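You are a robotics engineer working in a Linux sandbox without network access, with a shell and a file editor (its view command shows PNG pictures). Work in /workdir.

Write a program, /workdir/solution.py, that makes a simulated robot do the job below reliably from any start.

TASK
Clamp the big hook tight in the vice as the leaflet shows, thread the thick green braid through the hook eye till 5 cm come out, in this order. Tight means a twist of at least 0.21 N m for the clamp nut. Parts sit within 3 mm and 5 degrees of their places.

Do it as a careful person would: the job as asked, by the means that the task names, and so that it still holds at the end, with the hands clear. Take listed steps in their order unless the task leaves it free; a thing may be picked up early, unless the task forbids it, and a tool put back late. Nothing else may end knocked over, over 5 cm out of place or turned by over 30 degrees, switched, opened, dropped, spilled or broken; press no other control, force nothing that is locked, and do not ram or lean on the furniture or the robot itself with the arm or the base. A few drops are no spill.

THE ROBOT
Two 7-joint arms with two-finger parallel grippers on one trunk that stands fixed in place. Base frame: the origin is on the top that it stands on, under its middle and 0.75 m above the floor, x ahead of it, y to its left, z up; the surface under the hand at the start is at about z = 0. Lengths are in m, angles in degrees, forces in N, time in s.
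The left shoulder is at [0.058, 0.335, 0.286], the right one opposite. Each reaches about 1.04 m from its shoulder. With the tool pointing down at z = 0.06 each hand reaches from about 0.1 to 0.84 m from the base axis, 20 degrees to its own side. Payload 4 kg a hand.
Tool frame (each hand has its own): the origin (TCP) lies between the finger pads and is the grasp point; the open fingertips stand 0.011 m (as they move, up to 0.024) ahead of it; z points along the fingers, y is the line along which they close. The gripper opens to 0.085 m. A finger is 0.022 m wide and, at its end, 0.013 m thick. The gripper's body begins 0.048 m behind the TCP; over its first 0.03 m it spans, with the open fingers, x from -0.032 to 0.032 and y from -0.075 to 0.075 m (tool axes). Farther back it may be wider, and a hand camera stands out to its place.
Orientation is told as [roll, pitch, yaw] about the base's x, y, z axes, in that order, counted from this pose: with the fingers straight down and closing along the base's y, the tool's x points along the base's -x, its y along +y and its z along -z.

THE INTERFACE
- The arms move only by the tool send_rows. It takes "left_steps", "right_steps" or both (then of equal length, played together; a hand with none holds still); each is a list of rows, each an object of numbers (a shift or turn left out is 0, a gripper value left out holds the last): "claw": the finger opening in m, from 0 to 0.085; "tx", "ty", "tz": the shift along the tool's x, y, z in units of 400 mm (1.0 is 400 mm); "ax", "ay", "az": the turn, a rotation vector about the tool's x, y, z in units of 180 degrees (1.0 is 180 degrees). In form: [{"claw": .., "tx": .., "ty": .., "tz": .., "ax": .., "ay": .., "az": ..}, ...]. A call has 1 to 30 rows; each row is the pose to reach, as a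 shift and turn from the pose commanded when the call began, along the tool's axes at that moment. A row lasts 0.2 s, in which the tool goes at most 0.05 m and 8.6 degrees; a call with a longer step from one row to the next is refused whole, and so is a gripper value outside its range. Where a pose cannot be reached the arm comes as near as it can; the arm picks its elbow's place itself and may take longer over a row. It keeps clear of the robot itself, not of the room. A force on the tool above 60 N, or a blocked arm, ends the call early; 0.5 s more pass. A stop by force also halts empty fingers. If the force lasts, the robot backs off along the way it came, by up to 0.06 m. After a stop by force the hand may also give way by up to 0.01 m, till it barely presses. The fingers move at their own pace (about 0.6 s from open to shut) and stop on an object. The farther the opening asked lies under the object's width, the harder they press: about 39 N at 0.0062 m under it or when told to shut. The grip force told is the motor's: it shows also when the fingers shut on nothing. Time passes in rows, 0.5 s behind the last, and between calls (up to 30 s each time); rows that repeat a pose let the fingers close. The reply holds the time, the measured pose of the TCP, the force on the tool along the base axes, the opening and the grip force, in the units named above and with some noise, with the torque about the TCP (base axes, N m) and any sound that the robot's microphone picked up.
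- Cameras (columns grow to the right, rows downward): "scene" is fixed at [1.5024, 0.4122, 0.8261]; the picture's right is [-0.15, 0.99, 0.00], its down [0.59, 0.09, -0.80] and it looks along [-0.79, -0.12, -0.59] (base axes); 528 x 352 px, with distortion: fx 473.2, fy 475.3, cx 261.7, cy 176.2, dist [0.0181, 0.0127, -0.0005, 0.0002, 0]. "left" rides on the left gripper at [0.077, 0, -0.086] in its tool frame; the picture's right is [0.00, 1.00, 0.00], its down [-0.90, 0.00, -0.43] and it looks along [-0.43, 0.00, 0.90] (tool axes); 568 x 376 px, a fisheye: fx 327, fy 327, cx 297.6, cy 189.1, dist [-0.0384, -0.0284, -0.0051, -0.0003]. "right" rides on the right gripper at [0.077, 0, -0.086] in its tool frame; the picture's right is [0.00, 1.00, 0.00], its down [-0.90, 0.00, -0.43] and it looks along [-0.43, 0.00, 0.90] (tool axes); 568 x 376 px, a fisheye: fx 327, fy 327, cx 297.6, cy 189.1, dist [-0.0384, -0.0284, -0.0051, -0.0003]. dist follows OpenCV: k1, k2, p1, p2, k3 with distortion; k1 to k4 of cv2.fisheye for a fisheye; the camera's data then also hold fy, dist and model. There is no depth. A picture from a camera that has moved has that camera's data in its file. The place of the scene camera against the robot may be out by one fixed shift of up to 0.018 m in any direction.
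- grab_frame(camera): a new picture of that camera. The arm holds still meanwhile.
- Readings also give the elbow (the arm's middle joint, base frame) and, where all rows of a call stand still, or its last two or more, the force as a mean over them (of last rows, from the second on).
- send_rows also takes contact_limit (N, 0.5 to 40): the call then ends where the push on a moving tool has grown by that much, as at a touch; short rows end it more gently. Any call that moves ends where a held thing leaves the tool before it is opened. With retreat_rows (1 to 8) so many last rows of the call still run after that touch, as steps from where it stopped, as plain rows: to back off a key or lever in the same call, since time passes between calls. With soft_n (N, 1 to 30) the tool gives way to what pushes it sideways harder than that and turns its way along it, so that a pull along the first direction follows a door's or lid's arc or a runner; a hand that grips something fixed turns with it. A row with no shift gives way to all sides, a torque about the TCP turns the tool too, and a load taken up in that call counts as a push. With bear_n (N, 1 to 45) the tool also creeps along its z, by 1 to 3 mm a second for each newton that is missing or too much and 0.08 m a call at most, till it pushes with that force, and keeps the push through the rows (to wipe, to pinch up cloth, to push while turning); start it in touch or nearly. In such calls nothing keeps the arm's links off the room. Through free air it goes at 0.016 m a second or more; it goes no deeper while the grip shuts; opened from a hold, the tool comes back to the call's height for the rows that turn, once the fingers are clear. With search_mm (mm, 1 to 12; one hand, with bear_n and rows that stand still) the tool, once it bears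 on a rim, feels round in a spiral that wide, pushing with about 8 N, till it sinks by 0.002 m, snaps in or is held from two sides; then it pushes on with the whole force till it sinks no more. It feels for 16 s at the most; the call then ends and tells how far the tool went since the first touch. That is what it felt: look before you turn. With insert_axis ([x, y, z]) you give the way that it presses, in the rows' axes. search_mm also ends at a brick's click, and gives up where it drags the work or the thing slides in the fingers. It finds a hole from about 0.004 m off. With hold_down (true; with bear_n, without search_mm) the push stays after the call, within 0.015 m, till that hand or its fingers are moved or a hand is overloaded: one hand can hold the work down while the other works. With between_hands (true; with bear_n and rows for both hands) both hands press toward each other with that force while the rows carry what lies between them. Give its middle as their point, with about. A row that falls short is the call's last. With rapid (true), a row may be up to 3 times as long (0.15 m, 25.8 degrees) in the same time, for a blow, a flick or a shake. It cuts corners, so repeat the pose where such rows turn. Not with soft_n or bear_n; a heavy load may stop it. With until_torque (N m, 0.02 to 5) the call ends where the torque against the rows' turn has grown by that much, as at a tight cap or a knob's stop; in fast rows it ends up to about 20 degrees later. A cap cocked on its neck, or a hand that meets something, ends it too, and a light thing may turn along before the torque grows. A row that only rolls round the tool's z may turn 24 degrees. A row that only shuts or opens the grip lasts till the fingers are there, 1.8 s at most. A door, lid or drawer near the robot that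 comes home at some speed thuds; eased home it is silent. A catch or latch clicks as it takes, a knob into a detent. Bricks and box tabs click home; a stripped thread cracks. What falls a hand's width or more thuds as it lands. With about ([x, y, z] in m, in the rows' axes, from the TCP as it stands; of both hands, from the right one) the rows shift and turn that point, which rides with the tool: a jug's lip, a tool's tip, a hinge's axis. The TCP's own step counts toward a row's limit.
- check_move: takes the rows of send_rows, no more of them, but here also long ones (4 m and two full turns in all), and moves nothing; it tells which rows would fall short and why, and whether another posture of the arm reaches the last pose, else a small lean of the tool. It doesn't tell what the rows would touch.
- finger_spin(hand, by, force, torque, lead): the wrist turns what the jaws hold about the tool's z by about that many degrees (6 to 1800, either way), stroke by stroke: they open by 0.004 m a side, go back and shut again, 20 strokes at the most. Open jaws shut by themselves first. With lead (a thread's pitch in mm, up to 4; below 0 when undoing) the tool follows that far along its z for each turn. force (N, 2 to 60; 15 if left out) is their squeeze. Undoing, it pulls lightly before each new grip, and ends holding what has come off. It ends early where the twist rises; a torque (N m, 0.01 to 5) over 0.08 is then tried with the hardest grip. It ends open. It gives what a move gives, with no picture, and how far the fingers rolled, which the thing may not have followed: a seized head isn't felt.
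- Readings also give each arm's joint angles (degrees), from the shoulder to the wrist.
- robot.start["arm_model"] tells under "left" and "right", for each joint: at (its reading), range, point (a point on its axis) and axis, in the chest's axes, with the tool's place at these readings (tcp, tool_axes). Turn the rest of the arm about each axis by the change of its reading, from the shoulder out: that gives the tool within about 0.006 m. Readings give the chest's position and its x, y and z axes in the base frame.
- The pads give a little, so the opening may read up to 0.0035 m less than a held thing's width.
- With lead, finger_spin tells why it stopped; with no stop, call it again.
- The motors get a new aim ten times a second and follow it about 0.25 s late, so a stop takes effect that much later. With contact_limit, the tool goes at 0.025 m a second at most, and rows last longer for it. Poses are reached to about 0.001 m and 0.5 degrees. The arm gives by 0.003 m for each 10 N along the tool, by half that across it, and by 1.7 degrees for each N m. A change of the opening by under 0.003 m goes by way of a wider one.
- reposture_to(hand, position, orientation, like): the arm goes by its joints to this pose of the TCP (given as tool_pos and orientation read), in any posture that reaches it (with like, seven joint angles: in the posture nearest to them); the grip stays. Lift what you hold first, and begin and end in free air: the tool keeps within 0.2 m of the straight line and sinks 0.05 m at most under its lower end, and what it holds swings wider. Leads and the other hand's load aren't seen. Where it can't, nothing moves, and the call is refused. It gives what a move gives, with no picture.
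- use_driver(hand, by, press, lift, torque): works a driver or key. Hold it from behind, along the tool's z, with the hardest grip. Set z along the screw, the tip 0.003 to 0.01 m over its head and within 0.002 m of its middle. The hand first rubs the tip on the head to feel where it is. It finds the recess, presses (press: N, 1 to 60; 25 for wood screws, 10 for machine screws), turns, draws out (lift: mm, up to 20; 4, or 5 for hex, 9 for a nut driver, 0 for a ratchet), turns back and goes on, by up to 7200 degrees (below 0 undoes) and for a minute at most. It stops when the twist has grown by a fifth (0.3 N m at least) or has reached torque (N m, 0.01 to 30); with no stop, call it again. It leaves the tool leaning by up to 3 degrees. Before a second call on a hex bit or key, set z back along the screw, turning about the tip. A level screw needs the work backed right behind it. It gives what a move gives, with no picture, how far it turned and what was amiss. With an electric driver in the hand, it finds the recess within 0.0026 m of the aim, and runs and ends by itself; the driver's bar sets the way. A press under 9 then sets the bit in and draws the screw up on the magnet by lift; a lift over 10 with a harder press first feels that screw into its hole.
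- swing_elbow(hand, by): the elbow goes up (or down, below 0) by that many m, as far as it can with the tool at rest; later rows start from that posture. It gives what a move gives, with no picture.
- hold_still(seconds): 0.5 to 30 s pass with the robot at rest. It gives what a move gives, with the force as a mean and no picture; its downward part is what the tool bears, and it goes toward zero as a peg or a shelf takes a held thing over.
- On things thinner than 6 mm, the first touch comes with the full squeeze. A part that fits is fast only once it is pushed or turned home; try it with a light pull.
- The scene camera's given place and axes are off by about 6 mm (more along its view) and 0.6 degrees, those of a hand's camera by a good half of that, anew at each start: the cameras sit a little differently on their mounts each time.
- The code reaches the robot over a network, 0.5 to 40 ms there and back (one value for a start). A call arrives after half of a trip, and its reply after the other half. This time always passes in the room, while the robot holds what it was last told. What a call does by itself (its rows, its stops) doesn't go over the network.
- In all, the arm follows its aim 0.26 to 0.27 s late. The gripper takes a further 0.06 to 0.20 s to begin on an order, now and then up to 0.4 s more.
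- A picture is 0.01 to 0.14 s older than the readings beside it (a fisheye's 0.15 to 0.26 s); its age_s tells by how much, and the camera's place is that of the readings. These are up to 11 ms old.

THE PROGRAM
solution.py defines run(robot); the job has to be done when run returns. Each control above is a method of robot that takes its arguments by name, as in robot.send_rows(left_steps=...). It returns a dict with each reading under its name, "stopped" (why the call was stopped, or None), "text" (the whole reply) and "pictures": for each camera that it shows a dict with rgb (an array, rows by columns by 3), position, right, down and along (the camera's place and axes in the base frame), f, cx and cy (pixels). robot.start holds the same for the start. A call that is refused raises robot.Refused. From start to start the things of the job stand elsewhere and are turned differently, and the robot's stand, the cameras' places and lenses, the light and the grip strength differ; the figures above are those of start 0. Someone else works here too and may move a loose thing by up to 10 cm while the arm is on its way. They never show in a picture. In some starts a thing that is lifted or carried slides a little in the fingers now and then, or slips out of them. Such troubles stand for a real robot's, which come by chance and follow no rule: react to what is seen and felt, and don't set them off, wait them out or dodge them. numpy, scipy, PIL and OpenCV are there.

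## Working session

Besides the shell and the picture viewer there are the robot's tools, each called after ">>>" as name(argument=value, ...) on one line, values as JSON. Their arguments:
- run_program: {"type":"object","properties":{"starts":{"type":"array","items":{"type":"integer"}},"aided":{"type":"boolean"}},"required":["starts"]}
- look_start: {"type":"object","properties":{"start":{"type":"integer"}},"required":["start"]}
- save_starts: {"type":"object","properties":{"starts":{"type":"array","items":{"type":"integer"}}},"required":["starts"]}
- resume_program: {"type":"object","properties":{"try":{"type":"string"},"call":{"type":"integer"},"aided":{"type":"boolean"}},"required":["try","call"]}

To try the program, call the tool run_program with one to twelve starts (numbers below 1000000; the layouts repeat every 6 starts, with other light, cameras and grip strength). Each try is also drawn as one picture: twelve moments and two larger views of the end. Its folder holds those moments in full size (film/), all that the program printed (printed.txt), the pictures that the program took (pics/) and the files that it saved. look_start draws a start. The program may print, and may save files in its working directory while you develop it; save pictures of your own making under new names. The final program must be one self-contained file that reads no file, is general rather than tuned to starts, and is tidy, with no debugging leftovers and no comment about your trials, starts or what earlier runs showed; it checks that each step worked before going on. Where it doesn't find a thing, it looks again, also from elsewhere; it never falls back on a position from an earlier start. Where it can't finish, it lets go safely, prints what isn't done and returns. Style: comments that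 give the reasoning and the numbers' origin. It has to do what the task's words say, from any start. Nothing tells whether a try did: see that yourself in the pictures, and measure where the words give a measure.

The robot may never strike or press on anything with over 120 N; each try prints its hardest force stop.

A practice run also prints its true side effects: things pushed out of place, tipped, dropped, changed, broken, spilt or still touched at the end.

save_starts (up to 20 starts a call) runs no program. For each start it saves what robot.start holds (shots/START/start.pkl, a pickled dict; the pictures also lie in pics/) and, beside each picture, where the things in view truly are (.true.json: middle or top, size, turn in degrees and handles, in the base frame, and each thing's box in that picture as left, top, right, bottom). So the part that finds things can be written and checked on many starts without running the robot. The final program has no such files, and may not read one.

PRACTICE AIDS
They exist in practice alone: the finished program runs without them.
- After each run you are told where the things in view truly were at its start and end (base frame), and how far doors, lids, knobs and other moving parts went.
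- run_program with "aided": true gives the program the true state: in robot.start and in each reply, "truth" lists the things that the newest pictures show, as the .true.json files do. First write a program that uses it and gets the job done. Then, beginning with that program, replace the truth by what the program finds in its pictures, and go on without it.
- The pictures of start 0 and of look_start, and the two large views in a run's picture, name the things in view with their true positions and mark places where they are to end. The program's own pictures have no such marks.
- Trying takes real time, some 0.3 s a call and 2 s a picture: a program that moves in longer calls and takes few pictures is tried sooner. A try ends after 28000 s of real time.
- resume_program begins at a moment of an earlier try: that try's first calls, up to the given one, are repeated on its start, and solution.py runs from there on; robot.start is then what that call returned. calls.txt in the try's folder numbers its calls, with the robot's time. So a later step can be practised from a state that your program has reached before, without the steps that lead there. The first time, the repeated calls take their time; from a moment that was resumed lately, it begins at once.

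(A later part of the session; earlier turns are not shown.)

View /workdir/v/a.png

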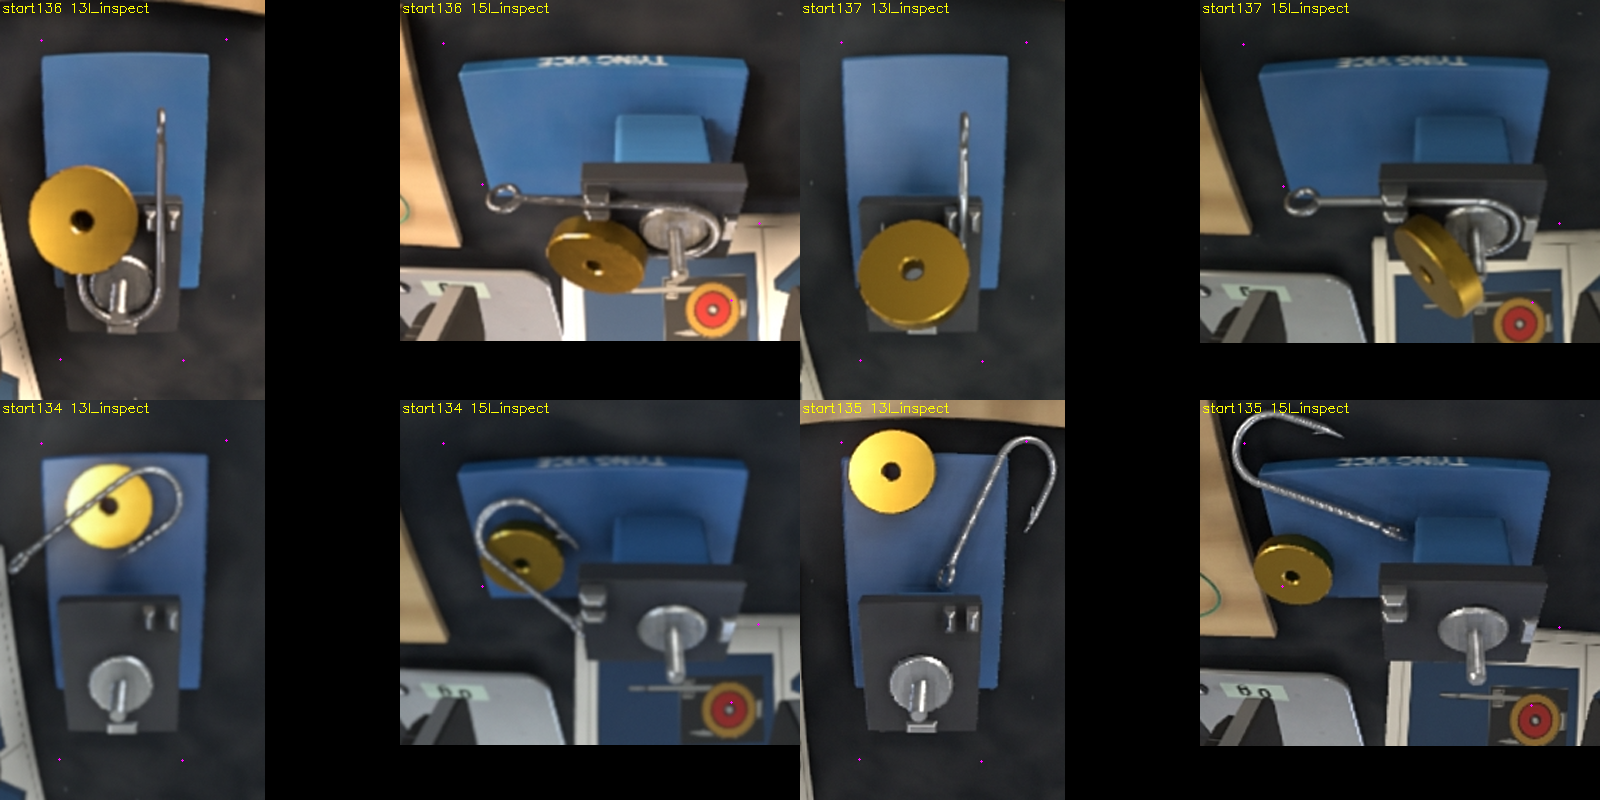

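```bash
cd /workdir; ls; cat mk.sh; wc -l parts/*; cat parts/f_job.py
```

```text
dev
final.py
mk.sh
parts
parts_014
parts_019
parts_027
parts_031
parts_044
parts_047
parts_048
pics
runs
shots
solution.py
start0
v
#!/bin/bash
cd /workdir; cat parts/a_head.py parts/b_vision.py parts/c_find.py parts/d_braid.py parts/e_hand.py parts/f_job.py > final.py
cat final.py "$@" > solution.py; python -m pyflakes final.py 2>/dev/null; python -c "import ast;ast.parse(open('solution.py').read())"
   99 parts/a_head.py
  309 parts/b_vision.py
  192 parts/c_find.py
  135 parts/d_braid.py
  188 parts/e_hand.py
  636 parts/f_job.py
 1559 total
# ---------------------------------------------------------------- the work place

TRIES = 5
RIGHT_REST = Pose([0.40, -0.25, 0.33], facing(120))
LEFT_REST = Pose([0.60, 0.40, 0.30], facing(-95))
LEFT_READY = Pose([0.46, 0.58, 0.38], facing(180))
# The joints at RIGHT_REST and LEFT_READY with the elbow up.  An arm whose elbow stands out
# to the side runs out of travel in its first joint at the vice.
RIGHT_JOINTS, LEFT_JOINTS = (14, 10, 0, 90, 0, 80, 106), (-20, 25, 20, 70, -10, 85, -140)
# Places to look for the vice from, as x, y and heading, high over all that stands on the table.
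HIGH_LOOKS = ((0.55, 0.42, 160), (0.60, 0.25, 70), (0.55, 0.10, 0), (0.55, 0.58, -90))
# Places to look for loose things from, in the vice's frame: over the board, then round the vice.
LOW_LOOKS = ((0.26, 0.02, 180), (0.24, -0.01, 0), (0.12, -0.03, -45), (0.17, 0.06, 45),
             (0.02, -0.07, -90), (0.36, 0.08, -90))
# Heading, lean and distance of the pictures that calibrate a camera: all round the vice, as far
# as a wrist turns, and from two distances, without which a shift along the view would not show.
ROUND_THE_VICE = ((85, 20, 0.26), (40, 0, 0.21), (0, 25, 0.21), (-45, 0, 0.21),
                  (-90, -25, 0.21), (-90, 10, 0.21), (-140, -25, 0.26))
HOVER = 0.045       # from this far above its grasp a thing is in full view
LOW = 0.065         # at this TCP height a load passes 12 mm over the tallest thing on the board
PINCH = 0.016       # the fingers' opening round the braid


class Bench:
    """The two hands, the vice that they work at, and the ways of looking and taking there."""

    def __init__(self, robot):
        readings = dict(robot.start)
        self.left, self.right = Hand(robot, "left", readings), Hand(robot, "right", readings)
        self.vice = None
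        # Points of what stands high enough to be in a hand's way: the vice's head in its own
        # frame, with the parts that come onto it, and the leaflet in the base frame.
        self.head = grid(*HEAD)
        self.leaflet = None
        self.taken_from = None      # the left hand's pose when it took what it now holds

    @property
    def obstacles(self):
        return np.vstack([self.vice(self.head), self.leaflet])

    def locate_vice(self):
        """Blue things on the floor do not fit two pictures, 6 cm apart, at one place."""
        for x, y, heading in HIGH_LOOKS:
            first, second = map(find_vice, self.left.look_twice(Pose([x, y, 0.33], facing(heading)), -0.06))
            if first and second and np.linalg.norm(first.pos - second.pos) < 0.015:
                return second
        raise Trouble("the vice is not to be seen")

    def follow_vice(self, views):
        """The vice stands loose, so each look at it counts; tells whether it is still about its place."""
        vice, share, _ = fit_shape(views, base_shape, self.vice, (8, 8, 0), (0, 0, 5))
        moved = self.vice.inverse() @ vice
        # Such a fit errs by up to 1 mm and 0.3 degrees, and finds two thirds of the outline.
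        if share > 0.45 and (np.linalg.norm(moved.pos) > 1.3 * MM or abs(moved.yaw) > 0.8):
            self.vice = vice
        return share > 0.45

    def get_bearings(self):
        """Find the vice, and on it how each camera sits."""
        for hand, place, joints in ((self.right, RIGHT_REST, RIGHT_JOINTS), (self.left, LEFT_READY, LEFT_JOINTS)):
            hand.rise(max(0.38 - hand.pose.pos[2], 0))      # going by its joints, it may sink by 5 cm
            hand.take_posture(place, joints)
        self.vice = self.locate_vice()
        # Both hands come and go on the vice's open side, away from the leaflet behind it.
        self.left.move(self.vice @ Pose([0.16, -0.02, 0.32], facing(65)))
        self.vice = self.calibrate(self.left)
        self.left.move(LEFT_REST)
        self.right.move(self.vice @ Pose([-0.08, -0.13, 0.28], facing(75)))
        self.calibrate(self.right)
        self.right.move(self.vice @ Pose([-0.12, -0.24, 0.28], facing(-90)), RIGHT_REST)
        # The leaflet's foot is 7 cm behind the stud, and it leans away by 35 degrees.
        self.leaflet = self.vice(grid([-0.3, 0, 0], [0.07, 0, 0.3], 0.01) @ turn(X, -35).T + 0.07 * Y)

    def calibrate(self, hand):
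        """Correct the hand's camera mount; returns the vice's frame as that camera sees it."""
        views = []
        for shift, round_trip in ((0, ROUND_THE_VICE), (15, ROUND_THE_VICE[::-1])):
            for heading, lean, distance in round_trip:
                rot = self.vice.rot @ facing(heading + shift, lean)
                hand.move(hand.looking_at(self.vice(0.08 * Z), rot, distance))
                views.append(hand.look())
            mount, agreeing = find_mount(views, hand.mount)
            for view in views:
                view.camera = view.tool @ mount
            vice, _, _ = fit_shape(views, base_shape, self.vice, (14, 14, 0), (0, 0, 5))
            vice, share, depth = fit_shape(views, base_shape, vice, (3, 3, 0), (0, 0, 2), depth=4)
            if agreeing > 200 and share > 0.5:
                hand.mount = mount.shifted(depth * mount.rot[:, 2])
                return vice
        raise Trouble(f"the {hand.side} camera's pictures of the vice do not agree")

    def survey(self):
        """Pairs of pictures of the table, 6 cm apart, from one place after the other."""
        for x, y, heading in LOW_LOOKS:
            yield self.left.look_twice(self.vice @ Pose([x, y, 0.21], facing(heading)), -0.06, WIDE)

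    def look_round(self, point, distance):
        """Pictures of a place at the vice from three sides; asked again, from three others."""
        for shift in (0, 20):
            views = []
            for heading, lean in ((0, 0), (-45, -20), (-90, -25)):
                rot = self.vice.rot @ facing(heading + shift, lean)
                self.left.travel(self.left.looking_at(point, rot, distance), opening=WIDE)
                views.append(self.left.look())
            yield views

    def way_in(self, tips, headings, opening, reach, obstacles):
        """The left hand's pose with the fingers' lowest edge at `tips`, or None if there is none.

        The hand leans only as far as the arm's length or the vice demand, on the whole way down.
        """
        for lean in sorted(range(33, -34, -3), key=abs):
            for heading in headings:
                rot = facing(heading, lean)
                tool = holding(reach * Z, tips + 11 * MM * abs(rot[2, 0]) * Z, rot)
                way = [tool.shifted(up * Z) for up in np.linspace(0, CLEAR - tool.pos[2], 6)]
                if self.left.reaches(way[-1]) and all(hand_gap(p, opening, obstacles) > 3 * MM for p in way):
                    return tool
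        return None

    def hover(self, grasp, opening):
        """Two pictures from over a grasp, the first from the side away from the vice if that is in reach."""
        side = np.copysign(0.03, grasp.rot[:, 1] @ (grasp.pos - self.vice.pos))
        if not self.left.reaches(grasp.shifted((CLEAR - grasp.pos[2]) * Z) @ Pose(side * Y)):
            side = -side
        # At least half open, the fingers do not hide what they are to take.
        return self.left.look_twice(grasp.shifted(HOVER * Z), side, max(opening, 0.05))

    def lower_onto(self, grasp, opening, spare):
        """Feel down to a grasp; tells whether the left hand came within `spare` of it."""
        hand, ready = self.left, grasp.shifted(0.025 * Z)
        if not hand.move(ready, opening=opening, step=0.005, touch=5):
            hand.settle(ready)
            hand.move(grasp, step=0.005, touch=5)
        return hand.pose.pos[2] < grasp.pos[2] + spare

    def carry(self, goal):
        """Bring a load to its place over the vice, keeping it low and over free ground on the way.

        The vice's axis runs over the board's free middle, well away from the table's edge.
        The vice and the hook in it need 13 cm of room.
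        """
        here, goal = (self.vice.inverse() @ pose for pose in (self.left.pose, goal))
        run, lane = here.pos[0] - goal.pos[0], Pose([goal.pos[0], goal.pos[1] + 0.01, LOW], goal.rot)
        if run > 0.16:
            way = [Pose([*here.pos[:2], LOW], here.rot), Pose(lane.pos + max(run - 0.05, 0.16) * X, here.rot),
                   lane.shifted(0.16 * X), goal.shifted(0.13 * X)]
        else:
            way = [Pose([*here.pos[:2], goal.pos[2]], here.rot)]
        self.left.move(*(self.vice @ pose for pose in way + [goal]), step=0.025)

    def shift(self, goal):
        """Take a load to a place over the board, going high only where the vice is in the way."""
        hand, obstacles = self.left, self.obstacles
        up = hand.pose.shifted(max(goal.pos[2] - hand.pose.pos[2], 0) * Z)
        if all(hand_gap(pose, hand.reading("width"), obstacles) > 0.015 for pose in hand.plan([up, goal], 0.02)):
            hand.move(up, goal, step=0.02)
        else:
            hand.travel(goal, step=0.025)

    def let_go(self):
        self.left.grip(min(self.left.reading("width") + 0.016, WIDE))
        self.taken_from = None
        self.left.rise(0.05)

    def put_back(self):
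        """Lay what the left hand holds where it was taken from."""
        try:
            self.left.travel(self.taken_from.shifted(0.025 * Z), step=0.025)
            self.left.move(self.taken_from, step=0.005, touch=4)
        except Slipped:
            pass
        self.let_go()

    def rest_right(self):
        """Let the right hand go, and take it out by the vice's open side."""
        if self.right.reading("width") < PINCH / 2:
            self.right.grip(PINCH)
            self.right.move(self.right.pose.shifted(self.vice.rot @ [-0.005, -0.03, 0.005]), step=0.02)
        if np.linalg.norm(self.right.pose.pos - RIGHT_REST.pos) > 0.02:
            self.right.move(self.right.pose.shifted(self.vice.rot @ [-0.04, -0.07, 0.08]), RIGHT_REST)

    def clear_hands(self):
        """Leave both hands open, empty and away from the work."""
        try:
            if self.vice:
                self.rest_right()
            if self.taken_from:
                self.put_back()
            self.left.travel(LEFT_REST, opening=WIDE)
        except Slipped:         # braid that clung to a pad has come off
            self.clear_hands()


# ---------------------------------------------------------------- clamping the hook

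TORQUE = 0.3        # N m; 0.21 are asked, and the reading's noise is 0.02
PITCH = 1.25        # mm, of the M8 stud


class Clamping:
    """Hook, disc and nut onto the vice, in the leaflet's order."""

    def __init__(self, bench):
        self.bench, self.hand = bench, bench.left
        self.home = None        # the hook's pose on its two rests, which stand at x = -5 and 45 mm

    def search(self, part):
        """Where a part lies.  Its print on the leaflet does not fit both pictures at one place."""
        best, best_share = None, 0.35
        for views in self.bench.survey():
            for guess in part.guesses(views[1]):
                pose, share = part.fit_lying(views, guess)
                if share > best_share and -0.006 < pose.pos[2] < 0.035:
                    best, best_share = pose, share
            if best_share > 0.5:
                break
        if not best:
            raise Trouble(f"the {part.name} is not to be found")
        self.home = self.home or best
        return best

    def grasp(self, part, pose, attempt):
        """The hand's pose for taking a part.  The fingers come down on a rest only if they must."""
        rests = self.home([[x, y, -5 * MM] for x in (-5 * MM, 45 * MM) for y in np.linspace(-0.029, 0.029, 9)])
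        for obstacles in (np.vstack([self.bench.obstacles, rests]), self.bench.obstacles):
            for tips, headings in part.grasps(pose, self.hand.shoulder, attempt):
                tool = self.bench.way_in(tips, headings, part.opening, part.reach, obstacles)
                if tool:
                    return tool
        raise Trouble(f"the hand cannot get at the {part.name}")

    def pick(self, part, pose, attempt):
        """Take a part; returns its pose in the tool's frame, or None if it was not got."""
        hand = self.hand
        # It may have been moved meanwhile, so only the close pictures count.
        pose, share = part.fit_lying(self.bench.hover(self.grasp(part, pose, attempt), part.opening), pose)
        if share < 0.45:
            return None
        # The ground may stop the fingers up to 6 mm early; the part's top would stop them at 10 mm.
        if self.bench.lower_onto(self.grasp(part, pose, attempt), part.opening, spare=7 * MM):
            hand.grip(0)
            if hand.holds(part):
                self.bench.taken_from = hand.pose
                return part.in_fingers(hand.pose.inverse() @ pose)
            hand.grip(part.opening)
        hand.rise(HOVER)
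        return None

    def set_down(self, part, held):
        """Lay the held part where it can be taken properly: the hook on its rests, the others on the board's middle."""
        middle = Pose([*self.home([0.095, 0.055, 0])[:2], BOARD_TOP], turn(Z, self.home.yaw - 90))
        goal = (self.home if part is HOOK else middle) @ held.inverse()
        self.bench.shift(goal.shifted(0.03 * Z))
        self.hand.move(goal, step=0.005, touch=4)
        self.bench.let_go()

    def put(self, part, held):
        """Lower the held part onto its seat; tells whether it got there."""
        hand, bench = self.hand, self.bench
        above = Pose((STUD_TOP + 0.014) * Z, part.seat.rot)
        bench.carry(bench.vice @ above @ held.inverse())
        for _ in range(3):
            view = hand.look()
            if not hand.holds(part):
                raise Slipped()
            if not bench.follow_vice([view]):
                bench.vice = bench.locate_vice()
                hand.travel(bench.vice @ above @ held.inverse(), step=0.025)
                continue
            # The part may have slid in the fingers on the way, or on the try before.
            pose, share = part.fit_held(view, view.tool @ held)
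            if share > 0.35:
                held = view.tool.inverse() @ pose
            high, over, goal = (bench.vice @ place @ held.inverse() for place in (
                above, part.seat.shifted((part.entry + 6 * MM) * Z), part.seat.shifted(-5 * MM * Z)))
            hand.move(high, over, step=0.01)
            hand.settle(over)
            for _ in range(3):
< truncated lines 308-367 >
...   # The fingertips stay 5 mm above the nut's foot, and so above the disc.
            grasp = holding(NUT.reach * Z, vice((nut.pos[2] + 5 * MM) * Z), vice.rot @ facing(-45))
            hand.travel(grasp.shifted(0.025 * Z), opening=NUT.opening)
            if not self.bench.lower_onto(grasp, NUT.opening, spare=3 * MM):
                raise Trouble("the fingers do not get round the nut")
            hand.settle(grasp)
            # The nut has 8 mm, or 6.4 turns, to go, and each stroke loses a little.
            for _ in range(4):
                if hand.call("finger_spin", hand=hand.side, by=1080, force=15, torque=TORQUE, lead=PITCH):
                    break
            hand.move(Pose(hand.pose.pos, grasp.rot))       # back to where the wrist has room
            firm = self.resists()
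            self.bench.let_go()
            nut = self.inspect(NUT)
            if not nut:
                raise Trouble("the nut is no longer on the stud")
            if firm and nut.pos[2] < DISC.seat.pos[2] + DISC.height + 2 * MM:
                return
        raise Trouble("the nut does not come tight")


# ---------------------------------------------------------------- threading the braid

# The hands' axes at the eye, in the vice's frame; the braid goes through toward -y.  The left
# hand leans back, against the stub's droop, and tips away from the nut.  The right one comes from
# the side with its camera below, and stands up near the table; it tips toward its shoulder, for reach.
FEEDING = turn(Y, 10) @ facing(-90, 20)
DRAWING = turn(Z, -10) @ turn(Y, -20) @ facing(-90, -60)
LAYING = turn(Z, -10) @ turn(Y, -10) @ facing(-90, -32)
OUTLET = np.array([11 * MM, 0, 14.5 * MM])      # where the braid leaves the left fingers
INLET = np.array([-6 * MM, 0, TIP])             # where it enters the right ones
GRIP_AT = 34 * MM       # this far from the tip, the fingers fit between the braid's two rests
DEPTH = 8 * MM          # of the braid between the pads; the rests leave 13 mm under it
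DRAWN = 0.08            # with so much out, the tip reaches the vice's base and cannot run back
ENOUGH = 0.06           # 5 cm are asked; the pictures may show 5 mm too much


def raised(end):
    """Whether an end lies nearer to the height of the rests than to that of the board."""
    return bool(along(end, np.linspace(0, GRIP_AT))[:, 2].mean() > (BOARD_TOP + REST_TOP) / 2 + MM)


class Threading:
    """The left hand pushes a short stub of braid through the eye, the right one pulls it on."""

    def __init__(self, bench):
        self.bench, self.left, self.right = bench, bench.left, bench.right
        self.eye = self.out = self.steel = None
        self.rests = None       # a frame on the braid's rests: z along the fingers, x toward the tip
        self.tried = []         # the tips of the ends that the hand has gone for

    def find_eye(self):
        guess = self.bench.vice @ HOOK.seat @ Pose(EYE)
        for views in self.bench.look_round(guess.pos, 0.175):
            pose, share, _ = fit_shape(views, about(EYE, eye_shape), guess, (4, 4, 3), (0, 3, 3))
            if share > 0.4:
                self.eye, self.out = Pose(pose.pos, guess.rot), -guess.rot[:, 1]
                self.steel = self.eye(HOOK.body - EYE)
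                return
        raise Trouble("the hook's eye is not in its place")

    def grip_at(self, end):
        """How far from its tip an end is taken.  One that has to go onto the rests first needs no stub."""
        return GRIP_AT if not self.rests or (raised(end) and length(end) > GRIP_AT + 0.015) else 0.014

    def grasp(self, end):
        """The left hand's pose for taking an end, the camera over the tip, or None."""
        if length(end) < self.grip_at(end) + 0.005:
            return None
        before, place, behind = along(end, self.grip_at(end) + np.array([-0.01, 0, 0.01]))
        return self.bench.way_in(place - DEPTH * Z, [bearing(before - behind)], 0.012, TIP, self.bench.obstacles)

    def search(self):
        """An end of the braid that can be taken: a raised one first, else the one tried least."""
        def rank(end):
            tries = sum(np.linalg.norm(end[0] - tip) < 0.02 for tip in self.tried)
            return tries - 3 * (raised(end) and self.grip_at(end) == GRIP_AT), -length(end)

        def on_free_ground(tip, view):
            """On the board or as low as the table, and short of the stamp and tub, 0.3 m off the vice's axis."""
            top = 0.035 if on_wood(view, tip + circle(0.012, 0)[0]).mean() > 0.5 else 0.016
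            return -0.012 < tip[2] < top and self.bench.vice.inverse()(tip)[1] < 0.22

        ends = []
        for views in self.bench.survey():
            ends += [end for end in ends_in_space(*views) if on_free_ground(end[0], views[1]) and self.grasp(end)]
            # Untouched, the braid has a raised end, though glare may hide it from one side.
            if ends and min(map(rank, ends))[0] < (1 if self.tried else 0):
                break
        if not ends:
            raise Trouble("no end of the braid can be got at")
        return min(ends, key=rank)

    def pick(self, seen):
        """Take an end with the left hand.

        Returns where in the tool's frame the braid's point at GRIP_AT then is, or None.
        """
        first, second = self.bench.hover(self.grasp(seen), 0.012)
        # From afar a glint on the braid can pass for its tip, so the true tip may lie farther on.
        onward = unit(seen[0] - along(seen, 0.02))
        end = max((end for end in ends_in_space(second, first) if np.linalg.norm(end - seen[0], axis=1).min() < 0.02
                   and (end[0] - seen[0]) @ onward > -0.02 and self.grasp(end)), key=length, default=None)
        self.tried.append(seen[0])
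        if end is None or not self.bench.lower_onto(self.grasp(end), 0.012, spare=DEPTH + 5 * MM):
            self.left.rise(HOVER)
            return None
        grip_at = self.grip_at(end)
        place = along(end, grip_at)
        if not self.rests and raised(end):
            self.rests = Pose([*place[:2], REST_TOP + MM], self.grasp(end).rot)
        level = min(self.left.pose.inverse()(place)[2], TIP - MM)
        # The fingertips' very edge holds only under the full squeeze.
        if level > TIP - DEPTH / 2 or not self.left.nip():
            self.left.grip(0)
        self.bench.taken_from = self.left.pose
        return np.array([grip_at - GRIP_AT, 0, level])

    def lay_on_rests(self, held):
        """Drag the end onto its rests from behind, so that the braid trails straight, and let go."""
        hand, goal = self.left, self.rests @ Pose(-held)
        behind, over = (goal @ Pose(-back * X - 0.018 * Z) for back in (0.09, 0))
        self.bench.shift(behind)
        hand.move(over, step=0.015)
        hand.move(goal, step=0.005, touch=4)
        self.bench.let_go()

    def measure_stub(self):
        """The braid that stands out of the left fingers, tip first, in the tool's frame, or None.

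        The left camera sees it from above and the right one from the side.
        """
        vice = self.bench.vice
        show = holding(OUTLET, vice([0.19, 0.02, 0.15]), vice.rot @ turn(Z, 45) @ FEEDING)
        self.left.travel(show, step=0.025)
        for rot in (facing(55, 65), facing(50, 52)):
            watch = self.right.looking_at(show(OUTLET + 0.012 * X), vice.rot @ rot, 0.14, upward=20)
            away = (watch @ Pose(-0.1 * Z)).shifted(0.05 * Z)
            self.right.move(away, watch, opening=PINCH)
            top, side = self.left.look(), self.right.look()
            self.right.move(away)
            for end in ends_in_space(top, side):
                stub = top.tool.inverse()(end)
                # It begins between the pads, at whatever depth they hold it.
                if stub[0, 0] > OUTLET[0] + 6 * MM and np.all(np.abs(stub[-1] - OUTLET) < [0.007, 0.004, 0.014]):
                    return stub
        return None

    def way_through(self, stub):
        """The left hand's poses that bring one point of the stub after the other to the eye's middle.

        There are none for a stub that is too short, too long or too crooked.
        """
        ahead = unit(stub[0] - along(stub, 14 * MM))
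        rot = self.eye.rot @ FEEDING
        # The eye takes a stub that is 20 degrees askew; the hand turns for what is more.
        askew = bearing(self.eye.rot.T @ rot @ ahead) + 90
        rot = turn(Z, np.clip(askew, -20, 20) - askew) @ rot
        poses = [holding(point, self.eye.pos, rot) for point in along(stub, np.arange(0, length(stub), MM))]
        poses = [pose for pose in poses if hand_gap(pose, 0, self.steel) > 3.5 * MM]
        # The right fingers need 12 mm of it; a 10 mm eye of 3 mm wire is shut to it beyond 50 degrees.
        if not 12 < len(poses) < 40 or angle_between(rot @ ahead, self.out) > 50:
            return []
        return [holding(stub[0] + 8 * MM * ahead, self.eye.pos, rot)] + poses[::-3][::-1]

    def feed(self, stub, way):
        """Push the stub through the eye; tells whether it passed."""
        hand = self.left
        hand.move(way[0].shifted(0.04 * Z - 0.015 * self.out), step=0.025)
        hand.move(way[0], step=0.015)
        hand.settle(way[0])
        hand.move(*way[1:], touch=3)
        # A stub that has met the ring, or slid in the fingers, misses its place by 3 mm, or 9 pixels.
        view = hand.look()
        tip = view.project(way[-1](stub[0]))
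        return any(np.linalg.norm(line[0] - tip) < 9 for line in braid_ends(view))

    def pinch(self, end):
        """Take as much of the end with the right fingers as they can get.

        Returns how far from the tip they hold it, or None if they have missed it.
        """
        hand, rot, options = self.right, self.eye.rot @ DRAWING, []
        depths = np.arange(0, min(length(end), 0.045), MM)
        points = along(end, depths)
        for depth, point in zip(depths, points):
            for inset in (0, 4 * MM, 8 * MM):
                tool = holding(INLET - inset * Z, point, rot)
                local = tool.inverse()(points)
                between = (np.abs(local[:, 0]) < 10 * MM) & (local[:, 2] < TIP - MM)
                # Lower than 3 cm under the eye, the camera would meet the table.
                if between.any() and (point - self.eye.pos) @ self.out > 0 and point[2] > self.eye.pos[2] - 0.03:
                    tool = tool @ Pose(local[between, 1].mean() * Y)
                    if hand_gap(tool, PINCH, self.steel) > 3.5 * MM:
                        options.append((between.sum(), depth, inset, tool))
        if not options:
            return None
        _, depth, _, tool = max(options)
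        ready = tool.shifted(0.03 * self.out)
        hand.move(ready.shifted(0.08 * self.out + 0.1 * Z), ready.shifted(0.04 * self.out + 0.02 * Z), ready,
                  opening=PINCH)
        hand.settle(ready)
        hand.move(tool, step=0.005, touch=3)
        if hand.nip():
            return depth
        self.bench.rest_right()
        return None

    def hand_over(self):
        """Get the braid from the left hand through the eye into the right one.

        Returns how far from the tip that holds it, or None if the left hand still has it.
        """
        for _ in range(3):
            stub = self.measure_stub()
            way = [] if stub is None else self.way_through(stub)
            if not way:
                return None
            depth = self.pinch(self.left.pose(stub)) if self.feed(stub, way) else None
            if depth is not None:
                self.left.grip(PINCH)
                self.bench.taken_from = None
                self.left.move(self.left.pose @ Pose(-0.04 * Z), step=0.02)
                return depth
            self.left.move(self.left.pose.shifted(-0.03 * self.out), step=0.01)
        return None

    def draw(self, depth):
        """Pull the braid out, and bring the end down before letting go, so that it does not swing back."""
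        span = DRAWN - depth
        level, down = (span * turn(X, degrees) @ -Y for degrees in (18, 53))
        if not self.right.move(holding(INLET, self.eye(level), self.eye.rot @ DRAWING), step=0.005, touch=8):
            self.right.move(holding(INLET, self.eye(0.96 * down), self.eye.rot @ LAYING), step=0.01)

    def end_through_eye(self):
        """The braid that hangs out of the eye, farthest point first, or None."""
        for views in self.bench.look_round(self.eye(-0.025 * Z), 0.2):
            line = line_through(views, self.eye)
            if len(line) > 3:
                return self.eye(line[::-1])
        return None

    def bring_end(self):
        """Get an end through the eye into the right hand; returns how far from the tip that holds it."""
        held = self.pick(self.search())
        if held is None:
            return None
        # Taken from flat ground the braid creeps out of the fingertips, so it goes by way of its rests.
        ready = held[0] == 0 and held[2] <= TIP - DEPTH / 2
        from_tip = self.hand_over() if ready or not self.rests else None
        if from_tip is None:
            self.bench.rest_right()
            if self.rests:
                self.lay_on_rests(held)
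            else:
                self.bench.put_back()
        return from_tip

    def thread(self):
        self.find_eye()
        end, unseen = None, False       # what hangs out of the eye, and whether that may have changed
        for _ in range(3 * TRIES):
            try:
                if unseen:
                    self.bench.let_go()
                    self.bench.rest_right()
                    end, unseen = self.end_through_eye(), False
                if end is not None and np.linalg.norm(end[0] - self.eye.pos) > ENOUGH:
                    return
                from_tip = self.bring_end() if end is None else self.pinch(end)
                if from_tip is not None:
                    self.draw(from_tip)
                unseen = from_tip is not None or end is not None
            except Slipped:
                print("The braid slipped out of the fingers.")
                unseen = True
        raise Trouble("the braid does not stay in the eye")


def run(robot):
    bench = Bench(robot)
    clamping = Clamping(bench)
    steps = [("finding the vice", bench.get_bearings),
             ("laying the hook in the vice", lambda: clamping.mount(HOOK)),
             ("putting the disc on", lambda: clamping.mount(DISC)),
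             ("tightening the nut", clamping.tighten),
             ("threading the braid", Threading(bench).thread)]
    try:
        while steps:
            steps[0][1]()
            del steps[0]
        print("The hook is clamped tight and the braid hangs through its eye.")
    except Trouble as trouble:
        print(f"Not done: {', '.join(name for name, _ in steps)} ({trouble}).")
    try:
        bench.clear_hands()
    except Trouble as trouble:
        print(f"The hands are not clear ({trouble}).")
```

```bash
cd /workdir; cat parts/a_head.py parts/e_hand.py
```

```text
"""Clamp the big hook in the tying vice, then thread the green braid through its eye.

The left hand lays the hook round the vice's boss, puts disc and nut on the stud, spins the
nut tight and pushes the braid's tip through the eye; the right hand pulls the braid on.
Every place comes from the hand cameras.  Lengths are in m, angles in degrees.
"""
import cv2
import numpy as np
from scipy.optimize import least_squares
from scipy.signal import savgol_filter
from scipy.sparse.csgraph import dijkstra
from scipy.spatial import KDTree
from scipy.spatial.transform import Rotation

X, Y, Z = np.eye(3)
MM = 0.001


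class Trouble(Exception):
    """A step that cannot be finished."""


class Slipped(Trouble):
    """The held thing has left the fingers."""


# ---------------------------------------------------------------- geometry

def unit(vector):
    return vector / np.maximum(np.linalg.norm(vector, axis=-1, keepdims=True), 1e-12)


def turn(axis, degrees):
    return Rotation.from_rotvec(unit(np.asarray(axis, float)) * np.radians(degrees)).as_matrix()


def bearing(vector):
    return float(np.degrees(np.arctan2(vector[1], vector[0])))


def angle_between(a, b):
    return float(np.degrees(np.arccos(np.clip(unit(a) @ unit(b), -1, 1))))


def grid(low, high, step=5 * MM):
    """Points that fill a box."""
    lines = [np.linspace(a, b, int((b - a) / step) + 2) for a, b in zip(low, high)]
    return np.stack(np.meshgrid(*lines), axis=-1).reshape(-1, 3)


class Pose:
    """A frame: its origin and its axes (the columns of rot)."""

    def __init__(self, pos, rot=None):
        self.pos = np.array(pos, float)
        self.rot = np.eye(3) if rot is None else np.array(rot, float)

    def __call__(self, points):
        """Points of this frame, told in the outer frame."""
        return np.asarray(points) @ self.rot.T + self.pos

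    def __matmul__(self, other):
        return Pose(self(other.pos), self.rot @ other.rot)

    def inverse(self):
        return Pose(-self.rot.T @ self.pos, self.rot.T)

    def shifted(self, by):
        return Pose(self.pos + by, self.rot)

    def nudged(self, step):
        """Shifted by step[:3] and turned by the rotation vector step[3:6], in its own axes."""
        return self @ Pose(step[:3], Rotation.from_rotvec(step[3:6]).as_matrix())

    @property
    def yaw(self):
        return bearing(self.rot[:, 0])

    @property
    def slant(self):
        return angle_between(self.rot[:, 2], Z)


def holding(point, at, rot):
    """The pose with axes rot whose own point `point` lies at the place `at`."""
    return Pose(at - rot @ point, rot)


FINGERS_DOWN = np.diag([-1.0, 1.0, -1.0])       # the tool's axes at orientation [0, 0, 0]


def facing(heading, lean=0.0):
    """Tool axes, fingers down, with the camera on the side `heading` of the hand.

    A positive lean swings the fingertips toward the camera's side.
    """
    return turn(Z, heading - 180) @ turn(Y, lean) @ FINGERS_DOWN


# ---------------------------------------------------------------- the hands

WIDE = 0.085
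CLEAR = 0.17        # at this TCP height fingers and load pass 30 mm over the nut on the vice


def straight(start, goal, step, extra_turns):
    """Poses a row apart from start to goal, with so many more full turns about the tool's z."""
    change = start.rot.T @ goal.rot
    swing_axis, swing = np.cross(Z, change[:, 2]), angle_between(Z, change[:, 2])
    roll = bearing((turn(swing_axis, -swing) @ change)[:, 0]) + 360 * extra_turns
    count = int(max(np.linalg.norm(goal.pos - start.pos) / step, np.hypot(swing, roll) / 8)) + 1
    return [Pose(start.pos + part * (goal.pos - start.pos),
                 start.rot @ turn(swing_axis, part * swing) @ turn(Z, part * roll))
            for part in np.arange(1, count + 1) / count]


def hand_gap(tool, opening, points):
    """The least distance from these points to boxes round the gripper."""
    half = opening / 2 / MM
    boxes = np.array([[[-11, -13 - half, -18], [11, 13 + half, 24]],        # fingers
                      [[-16, -31 - half, -35], [16, 31 + half, -18]],       # their links
                      [[-32, -78, -320], [32, 78, -35]],                    # body
                      [[-57, -48, -174], [100, 48, -85]]]) * MM             # camera
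    local = tool.inverse()(points)[:, None]
    return np.linalg.norm(local - np.clip(local, boxes[:, 0], boxes[:, 1]), axis=2).min()


class Hand:
    """One arm with its gripper and its camera."""

    def __init__(self, robot, side, readings):
        """readings is shared by both hands and always holds the newest reply."""
        self.robot, self.side, self.readings = robot, side, readings
        self.model = robot.start["arm_model"][side]
        self.chest = Pose(readings["chest position"], np.transpose(readings["chest axes"]))
        self.shoulder = self.chest(self.model["point"][1])
        picture = robot.start["pictures"][side]
        self.mount, self.gains = self.pose.inverse() @ told_camera(picture), grey_balance(picture["rgb"])

    def reading(self, name):
        return np.array(self.readings[f"{self.side}_{name}"])

    @property
    def pose(self):
        rot = Rotation.from_euler("xyz", self.reading("orientation"), degrees=True).as_matrix()
        return Pose(self.reading("tool_pos"), rot @ FINGERS_DOWN)

    def call(self, control, **arguments):
        """Use one of the robot's controls; returns why it stopped early, if it did."""
        try:
            self.readings.update(getattr(self.robot, control)(**arguments))
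        except self.robot.Refused as refusal:
            raise Trouble(refusal) from refusal
        stopped = self.readings["stopped"]
        if stopped and "left the tool" in stopped:
            raise Slipped(stopped)
        return stopped

    def rows(self, rows, **options):
        return self.call("send_rows", **{self.side + "_steps": rows}, **options)

    def grip(self, opening):
        self.rows([{"claw": float(opening)}])

    def nip(self):
        """Close lightly on the braid; tells whether it is between the fingers.

        Fully shut, they crush and kink it.  1.7 mm is the least opening that does not count as
        shut, and they land up to 1 mm off it; so they try until they feel the 2 mm braid or pass it.
        """
        for _ in range(30):
            self.grip(6.5 * MM)
            self.grip(1.7 * MM)
            self.call("hold_still", seconds=0.6)
            if self.reading("grasp_force") > 1.2:       # empty fingers read up to 0.4 N
                return True
            if self.reading("width") < 0.9 * MM:
                break
        return False

    def holds(self, part):
        # The pads give, so the opening may read up to 3.5 mm short.
        return -3.5 * MM < self.reading("width") - part.width < 2.5 * MM and self.reading("grasp_force") > 5

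    def look(self):
        self.call("hold_still", seconds=0.6)        # the arm and the picture each lag by 0.26 s
        picture = self.robot.grab_frame(camera=self.side)["pictures"][self.side]
        return View(picture, self.pose, self.mount, self.gains)

    def look_twice(self, goal, aside, opening=None):
        """A picture from so far beside the goal, and one from the goal."""
        self.travel(goal @ Pose(aside * Y), opening=opening)
        first = self.look()
        self.move(goal)
        return first, self.look()

    def looking_at(self, point, rot, distance, upward=0.0):
        """The tool's pose that shows a point so many degrees above the picture's middle."""
        return holding(self.mount(turn(X, upward) @ Z * distance), point, rot)

    def reaches(self, tool):
        """The wrist lies 0.31 m behind the TCP and gets 0.735 m from the shoulder."""
        return np.linalg.norm(tool(-0.31 * Z) - self.shoulder) < 0.725

    def joints_after(self, joints, path):
        """Where the joints stand after a path, by the arm's model."""
        for goal in path:
            for _ in range(3):
                link, axes, points = self.chest, [], []
                for axis, point, angle in zip(self.model["axis"], self.model["point"], joints - self.model["at"]):
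                    axes.append(link.rot @ axis)
                    points.append(link(point))
                    link = link @ holding(np.array(point), np.array(point), turn(axis, angle))
                tool = link @ Pose(self.model["tcp"], np.transpose(self.model["tool_axes"]))
                miss = np.r_[goal.pos - tool.pos, Rotation.from_matrix(goal.rot @ tool.rot.T).as_rotvec()]
                slopes = np.hstack([np.cross(axes, tool.pos - np.array(points)), axes]).T
                joints = joints + np.degrees(slopes.T @ np.linalg.solve(slopes @ slopes.T + 1e-4 * np.eye(6), miss))
        return joints

    def plan(self, goals, step):
        """Straight legs through the goals, each rolling the way that the wrist has room for."""
        path, joints = [self.pose], self.reading("joint angles")
        for goal in goals:
            options = []
            for extra_turns in (0, -1, 1):
                leg = straight(path[-1], goal, step, extra_turns)
                after = self.joints_after(joints, leg)
                options.append((abs(after[6]), extra_turns, leg, after))
                if abs(after[6]) < 168:             # the last joint ends at 175
                    break
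            _, _, leg, joints = min(options)
            path += leg
        return path

    def move(self, *goals, opening=None, step=0.035, touch=None):
        """Go through the goals.  With touch (N), stop at a contact and tell whether there was one."""
        path = self.plan(goals, step)
        # Rows count from the call's first pose; 20 of them turn by less than half a turn.
        for first in range(0, len(path) - 1, 20):
            rows = []
            for pose in path[first + 1:first + 21]:
                change = path[first].inverse() @ pose
                numbers = np.r_[change.pos / 0.4, Rotation.from_matrix(change.rot).as_rotvec() / np.pi]
                rows.append(dict(zip(("tx", "ty", "tz", "ax", "ay", "az"), numbers.tolist())))
                if opening is not None:
                    rows[-1]["claw"] = float(opening)
            stopped = self.rows(rows, **({"contact_limit": touch} if touch else {}))
            if stopped and touch:
                return True
            if stopped:
                raise Trouble(stopped)
            # At the end of its reach the arm falls short without a stop; 25 mm are the least room planned.
            if np.linalg.norm(self.pose.pos - pose.pos) > 0.025:
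                raise Trouble(f"the {self.side} hand falls short")
        return False

    def take_posture(self, goal, joints):
        """Go to the goal by the joints, and end in the posture nearest to these angles."""
        angles = Rotation.from_matrix(goal.rot @ FINGERS_DOWN).as_euler("xyz", degrees=True)
        try:
            self.call("reposture_to", hand=self.side, position=goal.pos.tolist(), orientation=angles.tolist(),
                      like=list(joints))
        except Trouble:         # refused, so the posture that the arm has must serve
            self.move(goal)

    def travel(self, goal, opening=None, step=0.035):
        """Up, over and down."""
        here = self.pose
        self.move(here.shifted(max(CLEAR - here.pos[2], 0) * Z), goal.shifted(max(CLEAR - goal.pos[2], 0) * Z),
                  goal, opening=opening, step=step)

    def settle(self, goal):
        """Take out what is left of a move's error.

        The joints' play would overshoot a full step, and now and then adds 2 mm to a small one.
        """
        for allowed in (0.4, 0.4, 0.6, 0.9, 1.3, 2, 3, 4):
            here = self.pose
            if np.linalg.norm(goal.pos - here.pos) < allowed * MM:
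                return
            self.move(Pose(here.pos + 0.7 * (goal.pos - here.pos), goal.rot))
        raise Trouble(f"the {self.side} hand does not get to its place")

    def rise(self, by, opening=None):
        self.move(self.pose.shifted(by * Z), opening=opening, step=0.02)
```

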